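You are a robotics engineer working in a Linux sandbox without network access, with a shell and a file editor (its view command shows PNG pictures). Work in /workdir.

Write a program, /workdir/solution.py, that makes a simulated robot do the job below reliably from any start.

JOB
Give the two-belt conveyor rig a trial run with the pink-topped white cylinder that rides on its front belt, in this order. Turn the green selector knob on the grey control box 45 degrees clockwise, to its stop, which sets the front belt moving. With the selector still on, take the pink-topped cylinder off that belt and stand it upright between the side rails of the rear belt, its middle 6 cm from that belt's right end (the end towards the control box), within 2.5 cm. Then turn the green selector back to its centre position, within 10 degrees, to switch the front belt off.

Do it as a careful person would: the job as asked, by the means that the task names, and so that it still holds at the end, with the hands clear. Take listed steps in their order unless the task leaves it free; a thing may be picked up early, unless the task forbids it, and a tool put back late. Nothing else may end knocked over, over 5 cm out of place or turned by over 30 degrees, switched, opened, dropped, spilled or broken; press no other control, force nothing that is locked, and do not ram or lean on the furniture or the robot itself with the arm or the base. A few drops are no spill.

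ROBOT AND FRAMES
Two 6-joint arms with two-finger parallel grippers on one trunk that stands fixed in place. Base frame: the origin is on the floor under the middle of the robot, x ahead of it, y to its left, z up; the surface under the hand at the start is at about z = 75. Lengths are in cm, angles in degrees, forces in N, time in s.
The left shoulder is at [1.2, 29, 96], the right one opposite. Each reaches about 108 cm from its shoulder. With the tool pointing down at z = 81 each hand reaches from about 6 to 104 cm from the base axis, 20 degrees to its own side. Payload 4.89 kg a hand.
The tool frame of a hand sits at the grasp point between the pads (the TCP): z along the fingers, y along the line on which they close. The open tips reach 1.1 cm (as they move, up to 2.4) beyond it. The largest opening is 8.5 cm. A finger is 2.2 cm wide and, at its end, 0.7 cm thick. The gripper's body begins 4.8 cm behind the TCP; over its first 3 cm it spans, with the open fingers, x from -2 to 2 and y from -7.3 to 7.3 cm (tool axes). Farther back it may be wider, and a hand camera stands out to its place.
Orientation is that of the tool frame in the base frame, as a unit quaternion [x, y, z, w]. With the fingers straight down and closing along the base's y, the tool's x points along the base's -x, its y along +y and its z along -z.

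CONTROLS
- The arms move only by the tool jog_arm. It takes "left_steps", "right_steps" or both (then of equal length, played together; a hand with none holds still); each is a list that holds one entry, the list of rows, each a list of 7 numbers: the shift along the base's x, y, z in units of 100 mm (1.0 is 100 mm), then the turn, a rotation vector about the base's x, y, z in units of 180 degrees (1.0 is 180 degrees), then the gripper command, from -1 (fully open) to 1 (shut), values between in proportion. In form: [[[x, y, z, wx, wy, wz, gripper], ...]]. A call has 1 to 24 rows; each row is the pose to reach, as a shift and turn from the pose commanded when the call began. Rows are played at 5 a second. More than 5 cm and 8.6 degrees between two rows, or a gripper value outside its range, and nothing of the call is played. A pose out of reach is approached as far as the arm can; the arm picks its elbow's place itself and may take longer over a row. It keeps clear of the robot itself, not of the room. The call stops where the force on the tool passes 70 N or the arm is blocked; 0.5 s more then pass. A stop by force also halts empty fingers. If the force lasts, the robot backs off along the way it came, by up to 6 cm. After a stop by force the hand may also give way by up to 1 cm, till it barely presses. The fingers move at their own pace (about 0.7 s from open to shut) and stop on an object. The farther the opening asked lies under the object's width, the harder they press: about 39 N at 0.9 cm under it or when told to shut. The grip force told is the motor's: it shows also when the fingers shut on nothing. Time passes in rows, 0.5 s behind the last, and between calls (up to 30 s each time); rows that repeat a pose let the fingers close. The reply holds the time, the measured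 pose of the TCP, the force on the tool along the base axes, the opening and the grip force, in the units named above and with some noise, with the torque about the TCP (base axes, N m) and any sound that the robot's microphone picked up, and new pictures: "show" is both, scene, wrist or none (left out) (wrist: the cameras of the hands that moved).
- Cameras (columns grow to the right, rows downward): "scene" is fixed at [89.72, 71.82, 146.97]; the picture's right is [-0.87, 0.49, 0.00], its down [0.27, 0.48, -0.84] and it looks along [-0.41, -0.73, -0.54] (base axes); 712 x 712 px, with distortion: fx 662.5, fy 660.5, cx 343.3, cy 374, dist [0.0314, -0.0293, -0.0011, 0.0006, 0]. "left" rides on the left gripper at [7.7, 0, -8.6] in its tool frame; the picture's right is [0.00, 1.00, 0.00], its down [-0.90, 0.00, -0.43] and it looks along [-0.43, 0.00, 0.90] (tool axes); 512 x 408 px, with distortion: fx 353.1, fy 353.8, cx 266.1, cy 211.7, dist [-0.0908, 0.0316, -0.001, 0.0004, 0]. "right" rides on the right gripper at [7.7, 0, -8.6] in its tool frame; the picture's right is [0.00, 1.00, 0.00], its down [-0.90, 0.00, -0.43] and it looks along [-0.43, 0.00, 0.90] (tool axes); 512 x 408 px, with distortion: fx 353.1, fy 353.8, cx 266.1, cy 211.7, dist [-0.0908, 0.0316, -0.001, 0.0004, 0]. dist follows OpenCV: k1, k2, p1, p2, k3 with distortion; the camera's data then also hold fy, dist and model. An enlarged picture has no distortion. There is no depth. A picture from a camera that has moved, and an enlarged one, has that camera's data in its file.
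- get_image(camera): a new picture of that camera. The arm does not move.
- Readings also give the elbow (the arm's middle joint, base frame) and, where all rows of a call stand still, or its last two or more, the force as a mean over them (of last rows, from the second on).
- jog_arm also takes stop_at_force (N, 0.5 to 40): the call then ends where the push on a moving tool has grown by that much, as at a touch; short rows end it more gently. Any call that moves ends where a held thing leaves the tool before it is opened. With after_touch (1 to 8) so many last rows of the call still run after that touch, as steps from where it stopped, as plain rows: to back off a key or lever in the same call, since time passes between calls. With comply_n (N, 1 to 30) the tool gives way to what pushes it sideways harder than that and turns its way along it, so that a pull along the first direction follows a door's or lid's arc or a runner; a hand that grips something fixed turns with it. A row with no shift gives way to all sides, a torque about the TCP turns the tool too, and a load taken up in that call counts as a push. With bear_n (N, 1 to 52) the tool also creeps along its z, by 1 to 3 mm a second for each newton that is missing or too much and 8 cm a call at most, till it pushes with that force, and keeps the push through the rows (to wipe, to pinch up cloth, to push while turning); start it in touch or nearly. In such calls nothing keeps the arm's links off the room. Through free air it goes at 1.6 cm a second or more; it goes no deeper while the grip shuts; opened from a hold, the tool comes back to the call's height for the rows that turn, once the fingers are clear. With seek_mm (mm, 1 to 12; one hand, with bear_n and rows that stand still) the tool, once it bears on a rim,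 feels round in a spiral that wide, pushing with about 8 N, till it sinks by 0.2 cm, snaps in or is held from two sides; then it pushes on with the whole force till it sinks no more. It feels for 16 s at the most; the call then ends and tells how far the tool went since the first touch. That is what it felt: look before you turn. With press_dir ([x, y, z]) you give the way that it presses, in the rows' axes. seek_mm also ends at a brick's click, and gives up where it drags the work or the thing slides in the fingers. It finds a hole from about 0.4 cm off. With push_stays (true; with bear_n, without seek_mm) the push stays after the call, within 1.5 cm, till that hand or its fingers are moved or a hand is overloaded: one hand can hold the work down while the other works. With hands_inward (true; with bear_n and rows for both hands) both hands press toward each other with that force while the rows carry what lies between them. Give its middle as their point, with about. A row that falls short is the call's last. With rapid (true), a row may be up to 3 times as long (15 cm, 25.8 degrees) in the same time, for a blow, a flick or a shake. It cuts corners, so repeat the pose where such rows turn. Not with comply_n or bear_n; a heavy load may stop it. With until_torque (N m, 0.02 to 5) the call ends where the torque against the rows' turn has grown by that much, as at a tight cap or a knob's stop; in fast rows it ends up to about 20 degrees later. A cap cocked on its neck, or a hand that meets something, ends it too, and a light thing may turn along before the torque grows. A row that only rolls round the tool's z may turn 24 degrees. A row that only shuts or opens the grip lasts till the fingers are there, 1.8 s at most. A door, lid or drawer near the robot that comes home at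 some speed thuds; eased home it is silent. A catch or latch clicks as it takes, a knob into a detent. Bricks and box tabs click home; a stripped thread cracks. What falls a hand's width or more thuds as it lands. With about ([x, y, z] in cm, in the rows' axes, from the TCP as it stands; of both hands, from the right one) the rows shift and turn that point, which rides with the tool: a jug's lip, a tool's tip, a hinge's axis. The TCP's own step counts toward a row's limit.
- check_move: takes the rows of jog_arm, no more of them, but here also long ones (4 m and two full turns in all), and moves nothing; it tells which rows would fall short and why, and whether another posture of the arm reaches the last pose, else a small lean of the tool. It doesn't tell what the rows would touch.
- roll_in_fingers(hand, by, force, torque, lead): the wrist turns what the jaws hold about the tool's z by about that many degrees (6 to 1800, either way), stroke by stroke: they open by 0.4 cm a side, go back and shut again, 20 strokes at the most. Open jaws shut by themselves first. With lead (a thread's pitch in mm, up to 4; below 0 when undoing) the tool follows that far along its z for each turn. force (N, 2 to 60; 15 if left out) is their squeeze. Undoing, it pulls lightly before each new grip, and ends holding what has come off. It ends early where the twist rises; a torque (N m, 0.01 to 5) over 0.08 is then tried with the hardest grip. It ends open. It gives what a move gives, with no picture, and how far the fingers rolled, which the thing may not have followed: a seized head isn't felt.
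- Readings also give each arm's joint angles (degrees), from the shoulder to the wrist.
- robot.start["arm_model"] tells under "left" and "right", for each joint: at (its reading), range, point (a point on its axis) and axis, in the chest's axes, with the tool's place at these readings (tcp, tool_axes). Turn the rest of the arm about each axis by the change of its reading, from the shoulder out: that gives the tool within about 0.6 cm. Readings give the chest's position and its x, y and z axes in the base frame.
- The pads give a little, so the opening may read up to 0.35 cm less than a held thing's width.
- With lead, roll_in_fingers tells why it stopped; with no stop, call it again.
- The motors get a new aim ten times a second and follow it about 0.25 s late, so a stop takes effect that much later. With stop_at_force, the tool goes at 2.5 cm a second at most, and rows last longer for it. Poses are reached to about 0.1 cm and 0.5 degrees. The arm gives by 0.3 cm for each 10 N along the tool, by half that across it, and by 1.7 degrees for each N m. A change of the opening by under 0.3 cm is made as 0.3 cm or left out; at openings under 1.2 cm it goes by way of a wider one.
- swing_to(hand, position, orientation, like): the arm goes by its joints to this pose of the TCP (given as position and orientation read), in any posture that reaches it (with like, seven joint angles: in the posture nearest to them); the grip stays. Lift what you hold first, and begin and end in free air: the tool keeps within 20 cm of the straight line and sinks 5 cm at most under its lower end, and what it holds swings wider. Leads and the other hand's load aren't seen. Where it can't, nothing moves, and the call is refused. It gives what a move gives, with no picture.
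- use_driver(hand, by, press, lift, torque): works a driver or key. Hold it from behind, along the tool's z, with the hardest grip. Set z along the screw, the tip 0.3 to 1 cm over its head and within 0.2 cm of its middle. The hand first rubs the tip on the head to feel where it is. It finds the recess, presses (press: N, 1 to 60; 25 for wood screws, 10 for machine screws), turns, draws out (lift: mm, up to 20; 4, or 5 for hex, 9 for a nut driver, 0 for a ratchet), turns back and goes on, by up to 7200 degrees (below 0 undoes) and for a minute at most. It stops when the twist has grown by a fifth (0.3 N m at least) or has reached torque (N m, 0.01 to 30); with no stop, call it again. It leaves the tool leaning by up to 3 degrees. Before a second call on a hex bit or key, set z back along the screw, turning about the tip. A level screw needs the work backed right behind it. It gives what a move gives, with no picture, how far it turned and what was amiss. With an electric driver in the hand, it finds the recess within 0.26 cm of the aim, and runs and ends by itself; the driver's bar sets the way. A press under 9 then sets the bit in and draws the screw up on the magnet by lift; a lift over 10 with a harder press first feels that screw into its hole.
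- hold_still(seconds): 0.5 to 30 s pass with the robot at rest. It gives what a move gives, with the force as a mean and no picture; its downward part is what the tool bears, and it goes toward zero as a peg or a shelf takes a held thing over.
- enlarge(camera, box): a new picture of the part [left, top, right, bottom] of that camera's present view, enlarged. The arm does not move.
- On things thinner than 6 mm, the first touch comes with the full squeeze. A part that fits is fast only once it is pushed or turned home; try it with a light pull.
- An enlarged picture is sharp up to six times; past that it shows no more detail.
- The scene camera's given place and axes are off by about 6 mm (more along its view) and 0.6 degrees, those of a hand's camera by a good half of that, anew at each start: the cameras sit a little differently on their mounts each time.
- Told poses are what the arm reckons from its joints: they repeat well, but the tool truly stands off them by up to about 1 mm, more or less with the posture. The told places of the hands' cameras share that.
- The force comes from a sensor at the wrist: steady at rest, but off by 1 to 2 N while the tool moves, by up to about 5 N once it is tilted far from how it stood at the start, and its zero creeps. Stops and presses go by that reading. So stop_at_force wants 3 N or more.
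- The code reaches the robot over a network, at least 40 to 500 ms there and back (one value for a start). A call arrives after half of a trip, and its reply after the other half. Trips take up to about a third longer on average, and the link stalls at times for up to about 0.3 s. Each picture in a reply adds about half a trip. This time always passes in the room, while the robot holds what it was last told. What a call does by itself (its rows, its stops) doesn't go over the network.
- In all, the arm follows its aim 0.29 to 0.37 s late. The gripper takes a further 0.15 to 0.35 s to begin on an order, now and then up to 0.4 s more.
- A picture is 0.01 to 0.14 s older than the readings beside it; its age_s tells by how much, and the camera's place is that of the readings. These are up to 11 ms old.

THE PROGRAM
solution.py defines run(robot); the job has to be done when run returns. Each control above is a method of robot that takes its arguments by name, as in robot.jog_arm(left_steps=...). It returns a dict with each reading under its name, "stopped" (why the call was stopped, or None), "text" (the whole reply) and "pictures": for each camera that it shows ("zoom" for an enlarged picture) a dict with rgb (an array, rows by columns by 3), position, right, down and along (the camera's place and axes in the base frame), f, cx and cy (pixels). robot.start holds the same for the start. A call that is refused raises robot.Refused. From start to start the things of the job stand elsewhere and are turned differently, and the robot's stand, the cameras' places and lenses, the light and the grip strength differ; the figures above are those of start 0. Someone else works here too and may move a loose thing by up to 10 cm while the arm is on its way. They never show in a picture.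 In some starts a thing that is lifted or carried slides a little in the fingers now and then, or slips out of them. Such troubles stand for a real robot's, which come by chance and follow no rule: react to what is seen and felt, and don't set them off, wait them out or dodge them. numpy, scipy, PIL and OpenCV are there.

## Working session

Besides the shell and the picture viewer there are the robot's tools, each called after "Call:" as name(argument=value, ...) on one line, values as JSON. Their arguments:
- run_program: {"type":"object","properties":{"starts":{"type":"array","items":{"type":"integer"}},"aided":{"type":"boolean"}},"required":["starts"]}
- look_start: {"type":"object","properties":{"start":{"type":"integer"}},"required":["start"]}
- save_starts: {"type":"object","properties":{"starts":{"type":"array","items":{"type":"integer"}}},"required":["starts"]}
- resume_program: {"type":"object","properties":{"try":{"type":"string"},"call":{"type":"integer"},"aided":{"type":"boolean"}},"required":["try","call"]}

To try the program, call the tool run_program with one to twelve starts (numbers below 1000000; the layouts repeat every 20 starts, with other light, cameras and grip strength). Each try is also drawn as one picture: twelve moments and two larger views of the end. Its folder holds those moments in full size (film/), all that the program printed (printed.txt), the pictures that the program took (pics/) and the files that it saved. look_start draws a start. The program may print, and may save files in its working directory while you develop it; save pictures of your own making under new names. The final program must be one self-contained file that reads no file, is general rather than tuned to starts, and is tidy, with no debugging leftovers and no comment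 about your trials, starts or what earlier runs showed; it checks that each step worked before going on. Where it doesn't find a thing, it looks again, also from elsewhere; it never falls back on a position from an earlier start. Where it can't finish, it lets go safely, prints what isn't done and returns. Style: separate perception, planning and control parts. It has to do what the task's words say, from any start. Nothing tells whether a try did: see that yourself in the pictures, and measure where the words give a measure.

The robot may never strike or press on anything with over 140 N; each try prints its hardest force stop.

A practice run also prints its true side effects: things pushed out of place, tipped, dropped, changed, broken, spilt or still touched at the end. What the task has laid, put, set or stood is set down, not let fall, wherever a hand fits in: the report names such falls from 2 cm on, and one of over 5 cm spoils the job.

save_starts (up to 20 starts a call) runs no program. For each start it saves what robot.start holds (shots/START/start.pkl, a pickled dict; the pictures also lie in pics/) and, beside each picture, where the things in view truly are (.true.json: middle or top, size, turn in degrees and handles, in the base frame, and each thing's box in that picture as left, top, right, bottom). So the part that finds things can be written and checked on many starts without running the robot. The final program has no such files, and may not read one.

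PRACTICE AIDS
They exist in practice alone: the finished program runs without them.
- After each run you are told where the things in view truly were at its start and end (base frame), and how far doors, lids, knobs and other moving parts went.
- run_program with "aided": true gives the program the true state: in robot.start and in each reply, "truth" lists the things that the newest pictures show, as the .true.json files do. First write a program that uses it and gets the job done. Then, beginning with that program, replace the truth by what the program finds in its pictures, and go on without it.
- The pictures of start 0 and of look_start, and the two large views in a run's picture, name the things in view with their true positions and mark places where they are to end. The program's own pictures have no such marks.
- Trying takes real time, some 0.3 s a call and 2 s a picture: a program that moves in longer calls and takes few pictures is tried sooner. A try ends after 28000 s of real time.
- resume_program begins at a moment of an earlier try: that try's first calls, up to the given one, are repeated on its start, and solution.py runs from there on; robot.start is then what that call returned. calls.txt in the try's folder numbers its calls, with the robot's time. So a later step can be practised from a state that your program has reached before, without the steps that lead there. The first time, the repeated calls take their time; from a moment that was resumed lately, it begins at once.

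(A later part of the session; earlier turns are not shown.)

Call:
run_program(starts=[45,60,64,79,71], aided=true)

```text
start 45: the program ran to its end; ended at 400 s after 239 calls; force stops 0; side effects: cylinder tipped; cylinder was dropped, not set down; picture: runs/013_start45/film.png
truly, at the start (base frame, cm): front belt selector middle [49.6, -22.2, 80.2], turned to 0.0 degrees (shut -45.0, open 45.0); pink-topped cylinder middle [60.0, 43.9, 86.4], turned -90.0 degrees; rear belt right end top [85.1, 3.2, 82.9], turned -90.0 degrees; rear belt selector middle [49.6, -28.8, 80.2], turned to 0.0 degrees (shut -45.0, open 45.0); power switch middle [55.9, -21.0, 79.6], turned to 11.0 degrees (shut -11.0, open 11.0); speed dial middle [49.6, -35.4, 80.2], turned to 90.0 degrees (shut 0.0, open 180.0); jog button middle [55.9, -33.5, 79.4], slid to -0.0 (shut 0.0, open 0.3); reset button middle [55.9, -37.0, 79.4], slid to -0.0 (shut 0.0, open 0.3); pink-spot cap middle [60.0, 43.9, 89.6], turned -90.0 degrees; emergency stop button middle [55.8, -42.1, 81.9], slid to 0.0 (shut 0.0, open 0.6); mode dial middle [49.6, -41.9, 80.2], turned to 0.0 degrees (shut 0.0, open 60.0); front drive wheel middle [59.1, -1.6, 80.1], turned to 0.0 degrees (shut 0.0, open 360.0); speed table note middle [51.9, -12.1, 75.1], its own corners [[46.6, -7.1, 75.0], [46.6, -17.1, 75.0], [57.1, -17.1, 75.0], [57.1, -7.1, 75.0]], 100% lying open; pin note middle [61.1, -11.1, 75.0], its own corners [[58.7, -7.0, 75.0], [60.6, -15.8, 75.0], [63.6, -15.1, 75.0], [61.7, -6.3, 75.0]], 100% lying open; mains cord middle [67.5, -27.8, 75.7]; control lead middle [67.9, -3.7, 78.8]
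truly, at the end (base frame, cm): front belt selector middle [49.6, -22.2, 80.2], turned to -0.2 degrees (shut -45.0, open 45.0); pink-topped cylinder middle [74.2, 11.8, 81.1], turned 88.0 degrees; rear belt right end top [85.1, 3.2, 82.9], turned -90.0 degrees; rear belt selector middle [49.6, -28.8, 80.2], turned to 0.0 degrees (shut -45.0, open 45.0); power switch middle [55.9, -21.0, 79.6], turned to 11.0 degrees (shut -11.0, open 11.0); speed dial middle [49.6, -35.4, 80.2], turned to 90.0 degrees (shut 0.0, open 180.0); jog button middle [55.9, -33.5, 79.4], slid to -0.0 (shut 0.0, open 0.3); reset button middle [55.9, -37.0, 79.4], slid to -0.0 (shut 0.0, open 0.3); emergency stop button middle [55.8, -42.1, 81.9], slid to 0.0 (shut 0.0, open 0.6); mode dial middle [49.6, -41.9, 80.2], turned to 0.0 degrees (shut 0.0, open 60.0); speed table note middle [51.9, -12.1, 75.1], its own corners [[46.6, -7.1, 75.0], [46.6, -17.1, 75.0], [57.1, -17.1, 75.0], [57.1, -7.1, 75.0]], 100% lying open; front drive wheel middle [59.1, -1.6, 80.1], turned to 925.2 degrees (shut 0.0, open 360.0); pin note middle [61.1, -11.1, 75.0], its own corners [[58.7, -7.0, 75.0], [60.6, -15.8, 75.0], [63.6, -15.1, 75.0], [61.7, -6.3, 75.0]], 100% lying open; front idler wheel middle [59.1, 45.9, 80.1], turned to 925.2 degrees (shut 0.0, open 360.0); mains cord middle [67.5, -27.8, 75.7]; sensor lead middle [58.4, -2.8, 75.9]
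truly, parts that move: front belt selector turns from -45 (shut) to 45 (open) degrees: 0 at the start, -0.2 to 45 on the way, -0.2 at the end; rear belt selector turns from -45 (shut) to 45 (open) degrees: 0 at the start, 0 to 0 on the way, 0 at the end; power switch turns from -11 (shut) to 11 (open) degrees: 11 at the start, 11 to 11 on the way, 11 at the end; speed dial turns from 0 (shut) to 180 (open) degrees: 90 at the start, 90 to 90 on the way, 90 at the end; jog button slides from 0 (shut) to 3 (open) mm: -0 at the start, -0 to -0 on the way, -0 at the end; reset button slides from 0 (shut) to 3 (open) mm: -0 at the start, -0 to -0 on the way, -0 at the end; emergency stop button slides from 0 (shut) to 6 (open) mm: 0 at the start, 0 to 0 on the way, 0 at the end; mode dial turns from 0 (shut) to 60 (open) degrees: 0 at the start, 0 to 0 on the way, 0 at the end
Done: turning the green selector on.
Not done: standing the cylinder on the rear belt (the cylinder was not found).
Done: turning the green selector back to its centre.

start 60: the program ran to its end; ended at 277 s after 120 calls; force stops 0; side effects: none; picture: runs/013_start60/film.png
truly, at the start (base frame, cm): front belt selector middle [49.6, -32.2, 80.2], turned to 0.0 degrees (shut -45.0, open 45.0); pink-topped cylinder middle [60.0, 33.9, 86.4], turned -90.0 degrees; rear belt right end top [85.1, -6.8, 82.9], turned -90.0 degrees; pink-spot cap middle [60.0, 33.9, 89.6], turned -90.0 degrees; rear belt selector middle [49.6, -38.8, 80.2], turned to 0.0 degrees (shut -45.0, open 45.0); power switch middle [55.9, -31.0, 79.6], turned to 11.0 degrees (shut -11.0, open 11.0); speed dial middle [49.6, -45.4, 80.2], turned to 90.0 degrees (shut 0.0, open 180.0); jog button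 middle [55.9, -43.5, 79.4], slid to -0.0 (shut 0.0, open 0.3); reset button middle [55.9, -47.0, 79.4], slid to -0.0 (shut 0.0, open 0.3); emergency stop button middle [55.8, -52.1, 81.9], slid to 0.0 (shut 0.0, open 0.6); mode dial middle [49.6, -51.9, 80.2], turned to 0.0 degrees (shut 0.0, open 60.0); front idler wheel middle [59.1, 35.9, 80.1], turned to 0.0 degrees (shut 0.0, open 360.0); mains cord middle [67.5, -37.8, 75.7]; speed table note middle [51.9, -22.1, 75.1], its own corners [[46.7, -17.1, 75.0], [46.6, -27.1, 75.0], [57.1, -27.1, 75.0], [57.2, -17.1, 75.0]], 100% lying open; blue-spot cap middle [51.1, -61.7, 82.1], turned -90.0 degrees; yellow-spot cap middle [57.9, -61.7, 82.1], turned 10.0 degrees
truly, at the end (base frame, cm): front belt selector middle [49.6, -32.2, 80.2], turned to 0.3 degrees (shut -45.0, open 45.0); pink-topped cylinder middle [85.1, -6.9, 86.4], turned -133.0 degrees; rear belt right end top [85.1, -6.8, 82.9], turned -90.0 degrees; rear belt selector middle [49.6, -38.8, 80.2], turned to 0.0 degrees (shut -45.0, open 45.0); power switch middle [55.9, -31.0, 79.6], turned to 11.0 degrees (shut -11.0, open 11.0); speed dial middle [49.6, -45.4, 80.2], turned to 90.0 degrees (shut 0.0, open 180.0); jog button middle [55.9, -43.5, 79.4], slid to -0.0 (shut 0.0, open 0.3); reset button middle [55.9, -47.0, 79.4], slid to -0.0 (shut 0.0, open 0.3); emergency stop button middle [55.8, -52.1, 81.9], slid to 0.0 (shut 0.0, open 0.6); mode dial middle [49.6, -51.9, 80.2], turned to 0.0 degrees (shut 0.0, open 60.0); speed table note middle [51.9, -22.1, 75.1], its own corners [[46.7, -17.1, 75.0], [46.6, -27.1, 75.0], [57.1, -27.1, 75.0], [57.2, -17.1, 75.0]], 100% lying open; front drive wheel middle [59.1, -11.6, 80.1], turned to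 925.2 degrees (shut 0.0, open 360.0); pin note middle [61.1, -21.1, 75.0], its own corners [[58.7, -17.0, 75.0], [60.6, -25.8, 75.0], [63.6, -25.1, 75.0], [61.7, -16.3, 75.0]], 100% lying open; front idler wheel middle [59.1, 35.9, 80.1], turned to 925.2 degrees (shut 0.0, open 360.0); mains cord middle [67.5, -37.8, 75.7]; sensor lead middle [58.4, -12.8, 75.9]
truly, parts that move: front belt selector turns from -45 (shut) to 45 (open) degrees: 0 at the start, 0 to 45 on the way, 0.3 at the end; rear belt selector turns from -45 (shut) to 45 (open) degrees: 0 at the start, 0 to 0 on the way, 0 at the end; power switch turns from -11 (shut) to 11 (open) degrees: 11 at the start, 11 to 11 on the way, 11 at the end; speed dial turns from 0 (shut) to 180 (open) degrees: 90 at the start, 90 to 90 on the way, 90 at the end; jog button slides from 0 (shut) to 3 (open) mm: -0 at the start, -0 to -0 on the way, -0 at the end; reset button slides from 0 (shut) to 3 (open) mm: -0 at the start, -0 to -0 on the way, -0 at the end; emergency stop button slides from 0 (shut) to 6 (open) mm: 0 at the start, 0 to 0 on the way, 0 at the end; mode dial turns from 0 (shut) to 60 (open) degrees: 0 at the start, 0 to 0 on the way, 0 at the end
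Done: turning the green selector on.
Done: standing the cylinder on the rear belt.
Done: turning the green selector back to its centre.

start 64: the program ran to its end; ended at 235 s after 120 calls; force stops 0; side effects: none; picture: runs/013_start64/film.png
truly, at the start (base frame, cm): front belt selector middle [59.6, -27.2, 80.2], turned to 0.0 degrees (shut -45.0, open 45.0); pink-topped cylinder middle [70.0, 38.9, 86.4], turned -90.0 degrees; rear belt right end top [95.0, -1.8, 82.9], turned -90.0 degrees; pink-spot cap middle [70.0, 38.9, 89.6], turned -90.0 degrees; rear belt selector middle [59.6, -33.8, 80.2], turned to 0.0 degrees (shut -45.0, open 45.0); power switch middle [65.9, -26.0, 79.6], turned to 11.0 degrees (shut -11.0, open 11.0); speed dial middle [59.6, -40.4, 80.2], turned to 90.0 degrees (shut 0.0, open 180.0); jog button middle [65.9, -38.5, 79.4], slid to -0.0 (shut 0.0, open 0.3); reset button middle [65.9, -42.0, 79.4], slid to -0.0 (shut 0.0, open 0.3); emergency stop button middle [65.8, -47.1, 81.9], slid to 0.0 (shut 0.0, open 0.6); mode dial middle [59.6, -46.9, 80.2], turned to 0.0 degrees (shut 0.0, open 60.0); speed table note middle [61.9, -17.1, 75.1], its own corners [[56.6, -12.1, 75.0], [56.6, -22.1, 75.0], [67.1, -22.1, 75.0], [67.1, -12.1, 75.0]], 100% lying open; front idler wheel middle [69.1, 40.9, 80.1], turned to 0.0 degrees (shut 0.0, open 360.0); front drive wheel middle [69.1, -6.6, 80.1], turned to 0.0 degrees (shut 0.0, open 360.0); pin note middle [71.1, -16.1, 75.0], its own corners [[68.7, -12.0, 75.0], [70.6, -20.8, 75.0], [73.6, -20.1, 75.0], [71.7, -11.3, 75.0]], 100% lying open; mains cord middle [77.5, -32.8, 75.7]
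truly, at the end (base frame, cm): front belt selector middle [59.6, -27.2, 80.2], turned to -0.1 degrees (shut -45.0, open 45.0); pink-topped cylinder middle [95.0, -2.1, 86.4], turned -132.0 degrees; rear belt right end top [95.0, -1.8, 82.9], turned -90.0 degrees; rear belt selector middle [59.6, -33.8, 80.2], turned to 0.0 degrees (shut -45.0, open 45.0); power switch middle [65.9, -26.0, 79.6], turned to 11.0 degrees (shut -11.0, open 11.0); speed dial middle [59.6, -40.4, 80.2], turned to 90.0 degrees (shut 0.0, open 180.0); jog button middle [65.9, -38.5, 79.4], slid to -0.0 (shut 0.0, open 0.3); reset button middle [65.9, -42.0, 79.4], slid to -0.0 (shut 0.0, open 0.3); emergency stop button middle [65.8, -47.1, 81.9], slid to 0.0 (shut 0.0, open 0.6); mode dial middle [59.6, -46.9, 80.2], turned to 0.0 degrees (shut 0.0, open 60.0); speed table note middle [61.9, -17.1, 75.1], its own corners [[56.6, -12.1, 75.0], [56.6, -22.1, 75.0], [67.1, -22.1, 75.0], [67.1, -12.1, 75.0]], 100% lying open; front drive wheel middle [69.1, -6.6, 80.1], turned to 925.2 degrees (shut 0.0, open 360.0); pin note middle [71.2, -16.1, 75.0], its own corners [[68.7, -12.0, 75.0], [70.6, -20.8, 75.0], [73.6, -20.2, 75.0], [71.8, -11.3, 75.0]], 100% lying open; mains cord middle [77.5, -32.8, 75.7]; sensor lead middle [68.4, -7.8, 75.9]; blue-spot cap middle [61.1, -56.7, 82.1], turned -90.0 degrees
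truly, parts that move: front belt selector turns from -45 (shut) to 45 (open) degrees: 0 at the start, -0.1 to 45 on the way, -0.1 at the end; rear belt selector turns from -45 (shut) to 45 (open) degrees: 0 at the start, 0 to 0 on the way, 0 at the end; power switch turns from -11 (shut) to 11 (open) degrees: 11 at the start, 11 to 11 on the way, 11 at the end; speed dial turns from 0 (shut) to 180 (open) degrees: 90 at the start, 90 to 90 on the way, 90 at the end; jog button slides from 0 (shut) to 3 (open) mm: -0 at the start, -0 to -0 on the way, -0 at the end; reset button slides from 0 (shut) to 3 (open) mm: -0 at the start, -0 to -0 on the way, -0 at the end; emergency stop button slides from 0 (shut) to 6 (open) mm: 0 at the start, 0 to 0 on the way, 0 at the end; mode dial turns from 0 (shut) to 60 (open) degrees: 0 at the start, 0 to 0 on the way, 0 at the end
Done: turning the green selector on.
Done: standing the cylinder on the rear belt.
Done: turning the green selector back to its centre.

start 79: the program ran to its end; ended at 212 s after 102 calls; force stops 0; side effects: none; picture: runs/013_start79/film.png
truly, at the start (base frame, cm): front belt selector middle [64.6, -22.2, 80.2], turned to 0.0 degrees (shut -45.0, open 45.0); pink-topped cylinder middle [75.0, 43.9, 86.4], turned -90.0 degrees; rear belt right end top [100.1, 3.2, 82.9], turned -90.0 degrees; power switch middle [70.9, -21.0, 79.6], turned to 11.0 degrees (shut -11.0, open 11.0); rear belt selector middle [64.6, -28.8, 80.2], turned to 0.0 degrees (shut -45.0, open 45.0); speed dial middle [64.6, -35.4, 80.2], turned to 90.0 degrees (shut 0.0, open 180.0); jog button middle [70.9, -33.5, 79.4], slid to -0.0 (shut 0.0, open 0.3); speed table note middle [66.9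, -12.1, 75.1], its own corners [[61.6, -7.1, 75.0], [61.6, -17.1, 75.0], [72.1, -17.1, 75.0], [72.1, -7.1, 75.0]], 100% lying open; reset button middle [70.9, -37.0, 79.4], slid to -0.0 (shut 0.0, open 0.3); front drive wheel middle [74.1, -1.6, 80.1], turned to 0.0 degrees (shut 0.0, open 360.0); emergency stop button middle [70.8, -42.1, 81.9], slid to 0.0 (shut 0.0, open 0.6); mode dial middle [64.6, -41.9, 80.2], turned to 0.0 degrees (shut 0.0, open 60.0); pin note middle [76.1, -11.1, 75.0], its own corners [[73.7, -7.0, 75.0], [75.6, -15.8, 75.0], [78.6, -15.1, 75.0], [76.7, -6.3, 75.0]], 100% lying open; sensor lead middle [73.4, -2.8, 75.9]; control lead middle [82.9, -3.8, 78.8]; mains cord middle [82.5, -27.8, 75.7]
truly, at the end (base frame, cm): front belt selector middle [64.6, -22.2, 80.2], turned to -0.1 degrees (shut -45.0, open 45.0); pink-topped cylinder middle [100.1, 2.9, 86.4], turned -136.0 degrees; rear belt right end top [100.1, 3.2, 82.9], turned -90.0 degrees; rear belt selector middle [64.6, -28.8, 80.2], turned to 0.0 degrees (shut -45.0, open 45.0); power switch middle [70.9, -21.0, 79.6], turned to 11.0 degrees (shut -11.0, open 11.0); speed dial middle [64.6, -35.4, 80.2], turned to 90.0 degrees (shut 0.0, open 180.0); jog button middle [70.9, -33.5, 79.4], slid to -0.0 (shut 0.0, open 0.3); reset button middle [70.9, -37.0, 79.4], slid to -0.0 (shut 0.0, open 0.3); emergency stop button middle [70.8, -42.1, 81.9], slid to 0.0 (shut 0.0, open 0.6); mode dial middle [64.6, -41.9, 80.2], turned to 0.0 degrees (shut 0.0, open 60.0); speed table note middle [66.9, -12.1, 75.1], its own corners [[61.6, -7.1, 75.0], [61.6, -17.1, 75.0], [72.1, -17.1, 75.0], [72.1, -7.1, 75.0]], 100% lying open; front drive wheel middle [74.1, -1.6, 80.1], turned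 to 925.2 degrees (shut 0.0, open 360.0); pin note middle [76.1, -11.1, 75.0], its own corners [[73.7, -7.0, 75.0], [75.6, -15.8, 75.0], [78.6, -15.1, 75.0], [76.7, -6.3, 75.0]], 100% lying open; mains cord middle [82.5, -27.8, 75.7]; sensor lead middle [73.4, -2.8, 75.9]; blue-spot cap middle [66.1, -51.7, 82.1], turned -90.0 degrees
truly, parts that move: front belt selector turns from -45 (shut) to 45 (open) degrees: 0 at the start, -0.1 to 45 on the way, -0.1 at the end; power switch turns from -11 (shut) to 11 (open) degrees: 11 at the start, 11 to 11 on the way, 11 at the end; rear belt selector turns from -45 (shut) to 45 (open) degrees: 0 at the start, 0 to 0 on the way, 0 at the end; speed dial turns from 0 (shut) to 180 (open) degrees: 90 at the start, 90 to 90 on the way, 90 at the end; jog button slides from 0 (shut) to 3 (open) mm: -0 at the start, -0 to -0 on the way, -0 at the end; reset button slides from 0 (shut) to 3 (open) mm: -0 at the start, -0 to -0 on the way, -0 at the end; front drive wheel turns from 0 (shut) to 360 (open) degrees: 0 at the start, 0 to 925.2 on the way, 925.2 at the end; emergency stop button slides from 0 (shut) to 6 (open) mm: 0 at the start, 0 to 0 on the way, 0 at the end
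Done: turning the green selector on.
Done: standing the cylinder on the rear belt.
Done: turning the green selector back to its centre.

start 71: the program ran to its end; ended at 227 s after 120 calls; force stops 0; side effects: none; picture: runs/013_start71/film.png
truly, at the start (base frame, cm): front belt selector middle [49.6, -27.2, 80.2], turned to 0.0 degrees (shut -45.0, open 45.0); pink-topped cylinder middle [60.0, 34.6, 86.4], turned -90.0 degrees; rear belt right end top [85.0, -1.8, 82.9], turned -90.0 degrees; pink-spot cap middle [60.0, 34.6, 89.6], turned -90.0 degrees; emergency stop button middle [55.8, -47.1, 81.9], slid to 0.0 (shut 0.0, open 0.6); front idler wheel middle [59.1, 40.9, 80.1], turned to 0.0 degrees (shut 0.0, open 360.0); jog button middle [55.9, -38.5, 79.4], slid to -0.0 (shut 0.0, open 0.3); rear belt selector middle [49.6, -33.8, 80.2], turned to 0.0 degrees (shut -45.0, open 45.0); speed dial middle [49.6, -40.4, 80.2], turned to 90.0 degrees (shut 0.0, open 180.0); reset button middle [55.9, -42.0, 79.4], slid to -0.0 (shut 0.0, open 0.3); power switch middle [55.9, -26.0, 79.6], turned to 11.0 degrees (shut -11.0, open 11.0); mode dial middle [49.6, -46.9, 80.2], turned to 0.0 degrees (shut 0.0, open 60.0); yellow-spot cap middle [57.9, -56.7, 82.1], turned 10.0 degrees; blue-spot cap middle [51.1, -56.7, 82.1], turned -90.0 degrees; mains cord middle [67.5, -32.8, 75.7]; yellow-topped cylinder middle [57.9, -56.7, 78.9], turned 10.0 degrees
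truly, at the end (base frame, cm): front belt selector middle [49.6, -27.2, 80.2], turned to -0.2 degrees (shut -45.0, open 45.0); pink-topped cylinder middle [84.9, -1.9, 86.4], turned -133.0 degrees; rear belt right end top [85.0, -1.8, 82.9], turned -90.0 degrees; rear belt selector middle [49.6, -33.8, 80.2], turned to 0.0 degrees (shut -45.0, open 45.0); power switch middle [55.9, -26.0, 79.6], turned to 11.0 degrees (shut -11.0, open 11.0); speed dial middle [49.6, -40.4, 80.2], turned to 90.0 degrees (shut 0.0, open 180.0); jog button middle [55.9, -38.5, 79.4], slid to -0.0 (shut 0.0, open 0.3); reset button middle [55.9, -42.0, 79.4], slid to -0.0 (shut 0.0, open 0.3); emergency stop button middle [55.8, -47.1, 81.9], slid to 0.0 (shut 0.0, open 0.6); mode dial middle [49.6, -46.9, 80.2], turned to 0.0 degrees (shut 0.0, open 60.0); speed table note middle [51.9, -17.1, 75.1], its own corners [[46.6, -12.1, 75.0], [46.6, -22.1, 75.0], [57.1, -22.1, 75.0], [57.1, -12.1, 75.0]], 100% lying open; front drive wheel middle [59.1, -6.6, 80.1], turned to 830.9 degrees (shut 0.0, open 360.0); pin note middle [61.1, -16.1, 75.0], its own corners [[58.7, -12.0, 75.0], [60.6, -20.8, 75.0], [63.6, -20.1, 75.0], [61.7, -11.3, 75.0]], 100% lying open; front idler wheel middle [59.1, 40.9, 80.1], turned to 830.9 degrees (shut 0.0, open 360.0); mains cord middle [67.5, -32.8, 75.7]; sensor lead middle [58.4, -7.8, 75.9]
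truly, parts that move: front belt selector turns from -45 (shut) to 45 (open) degrees: 0 at the start, -0.4 to 45 on the way, -0.2 at the end; emergency stop button slides from 0 (shut) to 6 (open) mm: 0 at the start, 0 to 0 on the way, 0 at the end; front idler wheel turns from 0 (shut) to 360 (open) degrees: 0 at the start, 0 to 830.9 on the way, 830.9 at the end; jog button slides from 0 (shut) to 3 (open) mm: -0 at the start, -0 to -0 on the way, -0 at the end; rear belt selector turns from -45 (shut) to 45 (open) degrees: 0 at the start, 0 to 0 on the way, 0 at the end; speed dial turns from 0 (shut) to 180 (open) degrees: 90 at the start, 90 to 90 on the way, 90 at the end; reset button slides from 0 (shut) to 3 (open) mm: -0 at the start, -0 to -0 on the way, -0 at the end; power switch turns from -11 (shut) to 11 (open) degrees: 11 at the start, 11 to 11 on the way, 11 at the end
Done: turning the green selector on.
Done: standing the cylinder on the rear belt.
Done: turning the green selector back to its centre.
```

```bash
cd /workdir && ls && ls runs | tail -20 && cat build.sh && wc -l src/*.py
```

```text
__pycache__
aided1.py
build.sh
data.py
dbg1.py
dbg2.py
evala.py
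evald.py
evalp.py
explore1.py
explore2.py
explore3.py
expo.py
geo.py
lib_dev.py
pics
runs
sheet.py
shots
solution.py
src
start0
007_start28
007_start32
007_start33
007_start34
007_start35
007_start37
007_start38
008_start40
008_start41
008_start42
008_start43
008_start44
008_start45
008_start46
008_start47
013_start45
013_start60
013_start64
013_start71
013_start79
#!/bin/bash
cd /workdir
cat src/1_head.py src/2_perception.py src/3_planning.py src/4_control.py > solution.py
for x in "$@"; do cat src/$x.py >> solution.py; done
python -m py_compile solution.py && wc -l solution.py
   68 src/1_head.py
  367 src/2_perception.py
  159 src/3_planning.py
  386 src/4_control.py
   36 src/8_drop_probe.py
   20 src/8_inject.py
   33 src/9_dev.py
 1069 total
```

```bash
cd /workdir && cat src/1_head.py src/2_perception.py
```

```text
"""Trial run of the two-belt conveyor rig.

The green selector is turned on, the cylinder rides to the end of the front
belt, is carried over to the rear belt, and the selector is turned back.
Lengths are in cm, angles in degrees, forces in N, all in the base frame.
"""
from dataclasses import dataclass, replace
from itertools import combinations, product

import cv2
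import numpy as np
from scipy.ndimage import map_coordinates
from scipy.spatial.transform import Rotation
from scipy.stats import theilslopes

# Heights and sizes of the things of the job.
TABLE_Z = 75.0
KNOB_TOP_Z = TABLE_Z + 6.3
KNOB_LENGTH = 3.5
KNOB_WIDTH = 1.1
KNOB_SPACING = 6.6          # from the green selector to the pink one
BELT_Z = TABLE_Z + 7.9
RAIL_TOP_Z = TABLE_Z + 9.8
PLATE_LENGTH = 11.6         # the coloured plates that end the side rails
PLATE_THICKNESS = 0.5
PLATE_SPAN = 7.0            # over the outer faces of a pair of them
BELT_OVERHANG = 0.9         # how far the belt stands out past them
CYLINDER_RADIUS = 2.0
CYLINDER_HEIGHT = 7.2
SPOT_RADIUS = 1.55          # the pink spot on its top
ON_BELT_TOP_Z = BELT_Z + CYLINDER_HEIGHT

# What the job asks for.
SELECTOR_ON = -45.0         # clockwise, seen from above
GOAL_FROM_END = 6.0

UP = np.array([0.0, 0.0, 1.0])


class Trouble(Exception):
    """A step did not work, and trying it again did not help."""


def direction(angle):
    """Horizontal unit vector at this angle from the base's x."""
    return np.array([np.cos(np.radians(angle)), np.sin(np.radians(angle)), 0.0])


def bearing(vector):
    return float(np.degrees(np.arctan2(vector[1], vector[0])))


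def unit(vectors):
    return vectors / np.linalg.norm(vectors, axis=-1, keepdims=True)


def wrap(angle, period=360.0):
    return (angle + period / 2) % period - period / 2


def at_height(point, z):
    return np.array([point[0], point[1], z], float)


def flat_distance(a, b):
    return float(np.hypot(a[0] - b[0], a[1] - b[1]))


# --------------------------------------------------------------------------
# Perception
# --------------------------------------------------------------------------

@dataclass
class Colour:
    hues: tuple
    saturations: tuple
    palest_in_glare: float      # an overexposed camera washes colours out

    def mask(self, hsv):
        hue, saturation, value = np.moveaxis(hsv, -1, 0)
        glare = value > 0.96
        in_hues = np.abs(wrap(hue - np.mean(self.hues))) <= np.ptp(self.hues) / 2
        if self.palest_in_glare == 0:
            in_hues |= glare & (saturation < 0.25)
        palest = np.where(glare, self.palest_in_glare, self.saturations[0])
        return in_hues & (value > 0.11) & (saturation >= palest) & (saturation <= self.saturations[1])


LIME = Colour((54, 115), (0.17, 1.0), 0.12)
CRIMSON = Colour((-50, -2), (0.25, 1.0), 0.12)
SALMON = Colour((-25, 20), (0.15, 0.52), 0.0)


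def white_balanced(rgb):
    """The picture without its colour cast, which is judged by its greyish parts."""
    pixels = rgb[::4, ::4].reshape(-1, 3)
    pixels = pixels[(pixels.min(1) > 0.1) & (pixels.max(1) < 0.95)]
    tint = np.ones(3, np.float32)
    for limit in (0.35, 0.15):
        shares = pixels / tint
        shares /= shares.mean(1, keepdims=True)
        greys = shares[np.ptp(shares, axis=1) < limit]
        if len(greys) > 200:
            tint *= np.median(greys, 0)
    return np.minimum(rgb * (tint.max() / tint), 1)


def patches(mask, least):
    """The connected parts of a mask with at least so many cells, as masks."""
    count, labels, stats, _ = cv2.connectedComponentsWithStats(mask.astype(np.uint8), connectivity=4)
    return [labels == k for k in range(1, count) if stats[k, cv2.CC_STAT_AREA] >= least]


class View:
    """A picture together with the camera that took it."""

    def __init__(self, picture):
        self.rgb = white_balanced(cv2.GaussianBlur(np.asarray(picture["rgb"], np.float32) / 255, (0, 0), 0.7))
        self.origin = np.asarray(picture["position"], float)
        self.axes = np.array([picture["right"], picture["down"], picture["along"]], float)
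        self.focal = np.array([picture["f"], picture.get("fy", picture["f"])], float)
        self.centre = np.array([picture["cx"], picture["cy"]], float)
        self.dist = np.asarray(picture.get("dist", np.zeros(5)), float)

    def project(self, points):
        """Pixels of these points; what lies far outside the view gets (-1, -1)."""
        local = (np.asarray(points, float) - self.origin) @ self.axes.T
        depth = np.maximum(local[..., 2], 1e-6)
        x, y = local[..., 0] / depth, local[..., 1] / depth
        k1, k2, p1, p2, k3 = self.dist
        r2 = x * x + y * y
        gain = 1 + r2 * (k1 + r2 * (k2 + r2 * k3))
        bent = np.stack([x * gain + 2 * p1 * x * y + p2 * (r2 + 2 * x * x),
                         y * gain + 2 * p2 * x * y + p1 * (r2 + 2 * y * y)], -1)
        return np.where((r2 < 1.6)[..., None], bent * self.focal + self.centre, -1.0)

    def sample(self, points):
        """Hue, saturation and value at a grid of points; black outside the picture."""
        pixels = self.project(points).astype(np.float32)
        rgb = cv2.remap(self.rgb, pixels[..., 0], pixels[..., 1], cv2.INTER_LINEAR)
        return cv2.cvtColor(rgb, cv2.COLOR_RGB2HSV)

    def aim(self, z):
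        """Where the line of sight meets this height."""
        return self.origin + self.axes[2] * (z - self.origin[2]) / min(self.axes[2][2], -0.3)


class Chart:
    """A square of one horizontal plane, as a view shows it."""

    def __init__(self, view, middle, reach, cell):
        steps = np.arange(-reach, reach, cell)
        x, y = np.meshgrid(steps, steps, indexing="ij")
        self.points = np.asarray(middle, float) + np.stack([x, y, np.zeros_like(x)], -1)
        self.hsv = view.sample(self.points)
        self.cell = cell

    def blobs(self, colour, least_area, dimmest=0.0):
        """The patches of this colour, each as its points, the largest first.

        What is dimmer than the given share of a patch's brightness is left out of it.
        """
        value, least = self.hsv[..., 2], least_area / self.cell ** 2
        found = patches(colour.mask(self.hsv), least)
        if dimmest:
            found = [part for patch in found
                     for part in patches(patch & (value > dimmest * np.percentile(value[patch], 80)), least)]
        return sorted((self.points[patch] for patch in found), key=len, reverse=True)

    def area(self, blob):
        return len(blob) * self.cell ** 2


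def long_axis(points):
    """Bearing of the direction in which these points spread most."""
    return wrap(bearing(np.linalg.eigh(np.cov(points[:, :2].T))[1][:, 1]), 180)


def extent(points, axis):
    """How far the points reach along an axis, either way."""
    return np.percentile(points @ axis, [0.5, 99.5])


def straight_edge(points, outward, margin):
    """Middle and outward bearing of the long edge that a blob shows roughly towards that bearing.

    So much is left out at both ends of the edge. None if the edge is broken or crooked.
    """
    across, along = points @ direction(outward), points @ direction(outward + 90)
    first, last = extent(points, direction(outward + 90))
    stations = np.linspace(first + margin, last - margin, 20)
    slices = [across[np.abs(along - station) < 0.1] for station in stations]
    seen = np.array([(station, part.max()) for station, part in zip(stations, slices) if len(part)])
    if len(seen) < 15:
        return None
    slope = theilslopes(seen[:, 1], seen[:, 0])[0]
    levels = seen[:, 1] - slope * (seen[:, 0] - stations.mean())
    if np.median(np.abs(levels - np.median(levels))) > 0.15:
        return None
    middle = np.median(levels) * direction(outward) + stations.mean() * direction(outward + 90)
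    return middle, outward - np.degrees(np.arctan(slope))


def ring(view, middle, radii):
    """Hue, saturation and value on horizontal circles round a point."""
    spokes = np.array([direction(angle) for angle in range(0, 360, 10)])
    return view.sample(middle + np.asarray(radii)[:, None, None] * spokes)


@dataclass
class Selector:
    top: np.ndarray         # middle of the top of its bar
    heading: float          # bearing of the bar in its centre position


def spot_selector(view):
    """The green bar that stands beside the pink one on the dark panel, roughly."""
    chart = Chart(view, view.aim(KNOB_TOP_Z), 48, 0.16)

    def bars(colour):
        found = []
        for blob in chart.blobs(colour, 1.5, dimmest=0.45):
            length = np.ptp(extent(blob, direction(long_axis(blob))))
            if chart.area(blob) < 11 and 0.7 < length / KNOB_LENGTH < 1.6:
                found.append(blob.mean(0))
        return found

    best, least = None, 1.0
    pinks = bars(CRIMSON)
    for green in bars(LIME):
        around = np.median(ring(view, green, [2.6, 3.0])[..., 2])
        if around > 0.75 * np.median(ring(view, green, [0.2])[..., 2]):
            continue
        for pink in pinks:
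            misfit = abs(flat_distance(green, pink) - KNOB_SPACING)
            if misfit < least:
                best, least = Selector(green, wrap(bearing(green - pink) - 90)), misfit
    return best


def measure_bar(view, near):
    """Middle and bearing of the green bar in a close view from one of its sides.

    The side that faces the camera shows too, so the far edge is what counts.
    """
    chart = Chart(view, at_height(near, KNOB_TOP_Z), 4.0, 0.03)
    for blob in chart.blobs(LIME, 2.0, dimmest=0.5):
        away = bearing(blob.mean(0) - view.origin)
        edge = straight_edge(blob, away + wrap(long_axis(blob) + 90 - away, 180), 0.7)
        if edge is None or chart.area(blob) > 10:
            continue
        middle, outward = edge
        along, across = direction(outward + 90), direction(outward)
        ends = extent(blob[(middle - blob) @ across < KNOB_WIDTH], along)
        if abs(np.ptp(ends) - KNOB_LENGTH) < 0.7:
            middle = along * ends.mean() + across * (middle @ across - KNOB_WIDTH / 2)
            return at_height(middle, KNOB_TOP_Z), wrap(outward + 90, 180)
    return None


@dataclass
class Spot:
    middle: np.ndarray
    radius: float
    whole: bool             # not cut by the picture's border


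def find_spot(view, z, near=None, reach=48.0):
    """The pink spot in its black rim, taken to lie level at this height."""
    middle = view.aim(z) if near is None else at_height(near, z)
    chart = Chart(view, middle, reach, max(0.03, reach / 400))
    spots = []
    for blob in chart.blobs(SALMON, 1.5, dimmest=0.65):
        (x, y), radius = cv2.minEnclosingCircle(blob[:, :2].astype(np.float32))
        centre = np.array([x, y, z])
        if not 0.55 < radius / SPOT_RADIUS < 1.4 or chart.area(blob) < 0.6 * np.pi * radius ** 2:
            continue
        inside = np.median(ring(view, centre, [0.3 * radius, 0.5 * radius])[..., 2])
        rim = ring(view, centre, np.linspace(1.0, 1.24, 4) * radius)[..., 2]
        if np.mean(rim.min(0) < 0.62 * inside) >= 0.85:
            spots.append(Spot(centre, radius, rim[0].min() > 0))
    return min(spots, key=lambda spot: abs(spot.radius - SPOT_RADIUS), default=None)


@dataclass
class Cylinder:
    top: np.ndarray         # middle of its pink top
    axis: np.ndarray        # unit vector from its foot to its top

    def stands(self):
        return self.axis[2] > 0.95

    def below_top(self, depth):
        return self.top - depth * self.axis


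def find_standing(views, near):
    """The upright cylinder at whatever height, where two lines of sight to its spot cross."""
    sights = []
    for view in views:
        spot = find_spot(view, ON_BELT_TOP_Z, near, 20)
        if spot and spot.whole:
            sights.append((view.origin, spot))
    for (one, first), (other, second) in reversed(list(combinations(sights, 2))):
        rays = np.array([first.middle - one, other - second.middle]).T
        shares = np.linalg.lstsq(rays, other - one, rcond=None)[0]
        ends = one + shares[0] * rays[:, 0], other - shares[1] * rays[:, 1]
        sizes = shares * [first.radius, second.radius] / SPOT_RADIUS
        if np.linalg.norm(ends[0] - ends[1]) < 0.7 and np.all(np.abs(sizes - 1) < 0.2):
            top = np.mean(ends, 0)
            on_belt = abs(top[2] - ON_BELT_TOP_Z) < 1.1
            return Cylinder(at_height(top, ON_BELT_TOP_Z) if on_belt else top, UP)
    return None


class SideMatcher:
    """Rates how well a view shows a cylinder's side: a white label under a black head."""

    # Points as (distance from the top, distance from the axis), on each part and just off it.
    LABEL = list(product((3.7, 4.7, 5.8, 6.9), (-1.65, -0.6, 0.6, 1.65)))
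    OFF_LABEL = list(product((4.2, 5.3, 6.4), (-2.3, 2.3))) + list(product((3.1, 7.5), (-1.0, 1.0)))
    HEAD = list(product((0.3, 1.1, 2.3, 3.1), (-1.4, 0.0, 1.4)))
    OFF_HEAD = list(product((0.7, 1.8, 2.8), (-2.3, 2.3))) + list(product((-0.7,), (-1.0, 1.0)))

    def __init__(self, view):
        self.view = view
        brush = cv2.getStructuringElement(cv2.MORPH_ELLIPSE, (9, 9))
        level = np.percentile(view.rgb.min(2), 97)
        palest = cv2.morphologyEx(view.rgb.min(2), cv2.MORPH_OPEN, brush) / level
        darkest = cv2.morphologyEx(view.rgb.max(2), cv2.MORPH_CLOSE, brush) / level
        self.white = cv2.GaussianBlur(np.clip((palest - 0.4) / 0.5, 0, 1), (0, 0), 2)
        self.black = cv2.GaussianBlur(np.clip((0.55 - darkest) / 0.35, 0, 1), (0, 0), 2)

    def _mean(self, shade, pattern, tops, axes):
        across = unit(np.cross(axes, self.view.origin - tops))
        frames = np.stack([-axes, across, np.cross(across, axes)], 1)
        depth, aside = np.array(pattern).T
        bulge = np.sqrt(np.maximum(0, CYLINDER_RADIUS ** 2 - aside ** 2))
        points = tops[:, None] + np.column_stack([depth, aside, bulge]) @ frames
        pixels = self.view.project(points)
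        return map_coordinates(shade, [pixels[..., 1], pixels[..., 0]], order=1).mean(1)

    def rate(self, tops, axes):
        label, off_label = (self._mean(self.white, p, tops, axes) for p in (self.LABEL, self.OFF_LABEL))
        head, off_head = (self._mean(self.black, p, tops, axes) for p in (self.HEAD, self.OFF_HEAD))
        return np.minimum(label, head) + (label - off_label + head - off_head) / 2


def find_lying(views, near):
    """The cylinder on its side, by a search for the pose that fits all views but the worst."""
    matchers = [SideMatcher(view) for view in views]

    def cylinders(guesses):
        """Tops and axes for rows of (middle, bearing, rise), the angles in radians."""
        turn, rise = guesses[:, 3], guesses[:, 4]
        axes = np.column_stack([np.cos(turn) * np.cos(rise), np.sin(turn) * np.cos(rise), np.sin(rise)])
        return guesses[:, :3] + axes * CYLINDER_HEIGHT / 2, axes

    def best(guesses, count):
        ratings = np.sort([matcher.rate(*cylinders(guesses)) for matcher in matchers], 0)[1:].mean(0)
        order = np.argsort(-ratings)[:count]
        return guesses[order], ratings[order[0]]

    steps = np.arange(-14, 14.1, 1.4)
    grid = product(near[0] + steps, near[1] + steps, np.arange(TABLE_Z + 2.5, RAIL_TOP_Z + 2, 2),
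                   np.radians(range(0, 360, 20)), [0.0])
    guesses, rating = best(np.array(list(grid)), 200)
    noise = np.random.default_rng(0)
    for spread in np.geomspace(0.7, 0.05, 10):
        guesses = np.repeat(guesses, 2000 // len(guesses), 0)
        guesses, rating = best(guesses + noise.normal(0, spread, guesses.shape) * [1, 1, 1, 0.25, 0.25], 50)
    tops, axes = cylinders(guesses)
    return Cylinder(tops[0], axes[0]) if rating > 1.1 else None


@dataclass
class BeltEnd:
    middle: np.ndarray      # middle of the belt's end, at the height of its top run
    heading: float          # bearing across the belt, away from the robot

    def goal(self):
        return self.middle + GOAL_FROM_END * direction(self.heading + 90)


def belt_end_between(plates_middle, heading):
    """The right end of a belt whose last pair of plates has this middle."""
    end = plates_middle - (PLATE_LENGTH / 2 + BELT_OVERHANG) * direction(heading + 90)
    return BeltEnd(at_height(end, BELT_Z), heading)


def spot_rear_end(view, selector):
    """The rear belt's right end, roughly, by the red plate on its near side.

    The front belt, which runs beside the control box, has green plates there.
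    """
    ahead, left = direction(selector.heading), direction(selector.heading + 90)
    chart = Chart(view, view.aim(RAIL_TOP_Z), 48, 0.16)
    found = []
    for red in chart.blobs(CRIMSON, 6.0):
        far_edge = extent(red, ahead)[1]
        ends = extent(red[red @ ahead > far_edge - 1.0], left)
        middle = ahead * (far_edge + PLATE_SPAN / 2 - PLATE_THICKNESS) + left * ends.mean()
        place = middle - selector.top
        if abs(np.ptp(ends) - PLATE_LENGTH) < 2.5 and place @ ahead > 20 and 5 < place @ left < 45:
            found.append(middle)
    if not found:
        return None
    return belt_end_between(min(found, key=lambda middle: middle @ (ahead + left)), selector.heading)


def measure_plate(chart, colour, side, rough):
    """The belt's end as told by the outer edge of its near (side -1) or far (side 1) plate."""
    outward, left = side * direction(rough.heading), direction(rough.heading + 90)
    expected = rough.middle @ outward + PLATE_SPAN / 2
    parts = [blob[np.abs(blob @ outward - expected) < 1.6] for blob in chart.blobs(colour, 0.5)]
    plate = max(parts, key=len, default=[])
    if chart.area(plate) < 2.5 or abs(np.ptp(extent(plate, left)) - PLATE_LENGTH) > 1.3:
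        return None
    edge = straight_edge(plate, bearing(outward), 1.0)
    if edge is None or abs(wrap(edge[1] - rough.heading, 180)) > 12:
        return None
    middle, facing = edge
    return belt_end_between(middle - direction(facing) * PLATE_SPAN / 2,
                            rough.heading + wrap(facing - rough.heading, 180))


def measure_rear_end(view, rough):
    """The rear belt's right end, seen from above. One plate will do where glare hides the other."""
    chart = Chart(view, at_height(rough.goal(), RAIL_TOP_Z), 10.0, 0.04)
    ends = [end for end in (measure_plate(chart, LIME, 1, rough), measure_plate(chart, CRIMSON, -1, rough)) if end]
    if not ends or flat_distance(ends[0].goal(), ends[-1].goal()) > 1.2:
        return None
    return BeltEnd(np.mean([end.middle for end in ends], 0), np.mean([end.heading for end in ends]))
```

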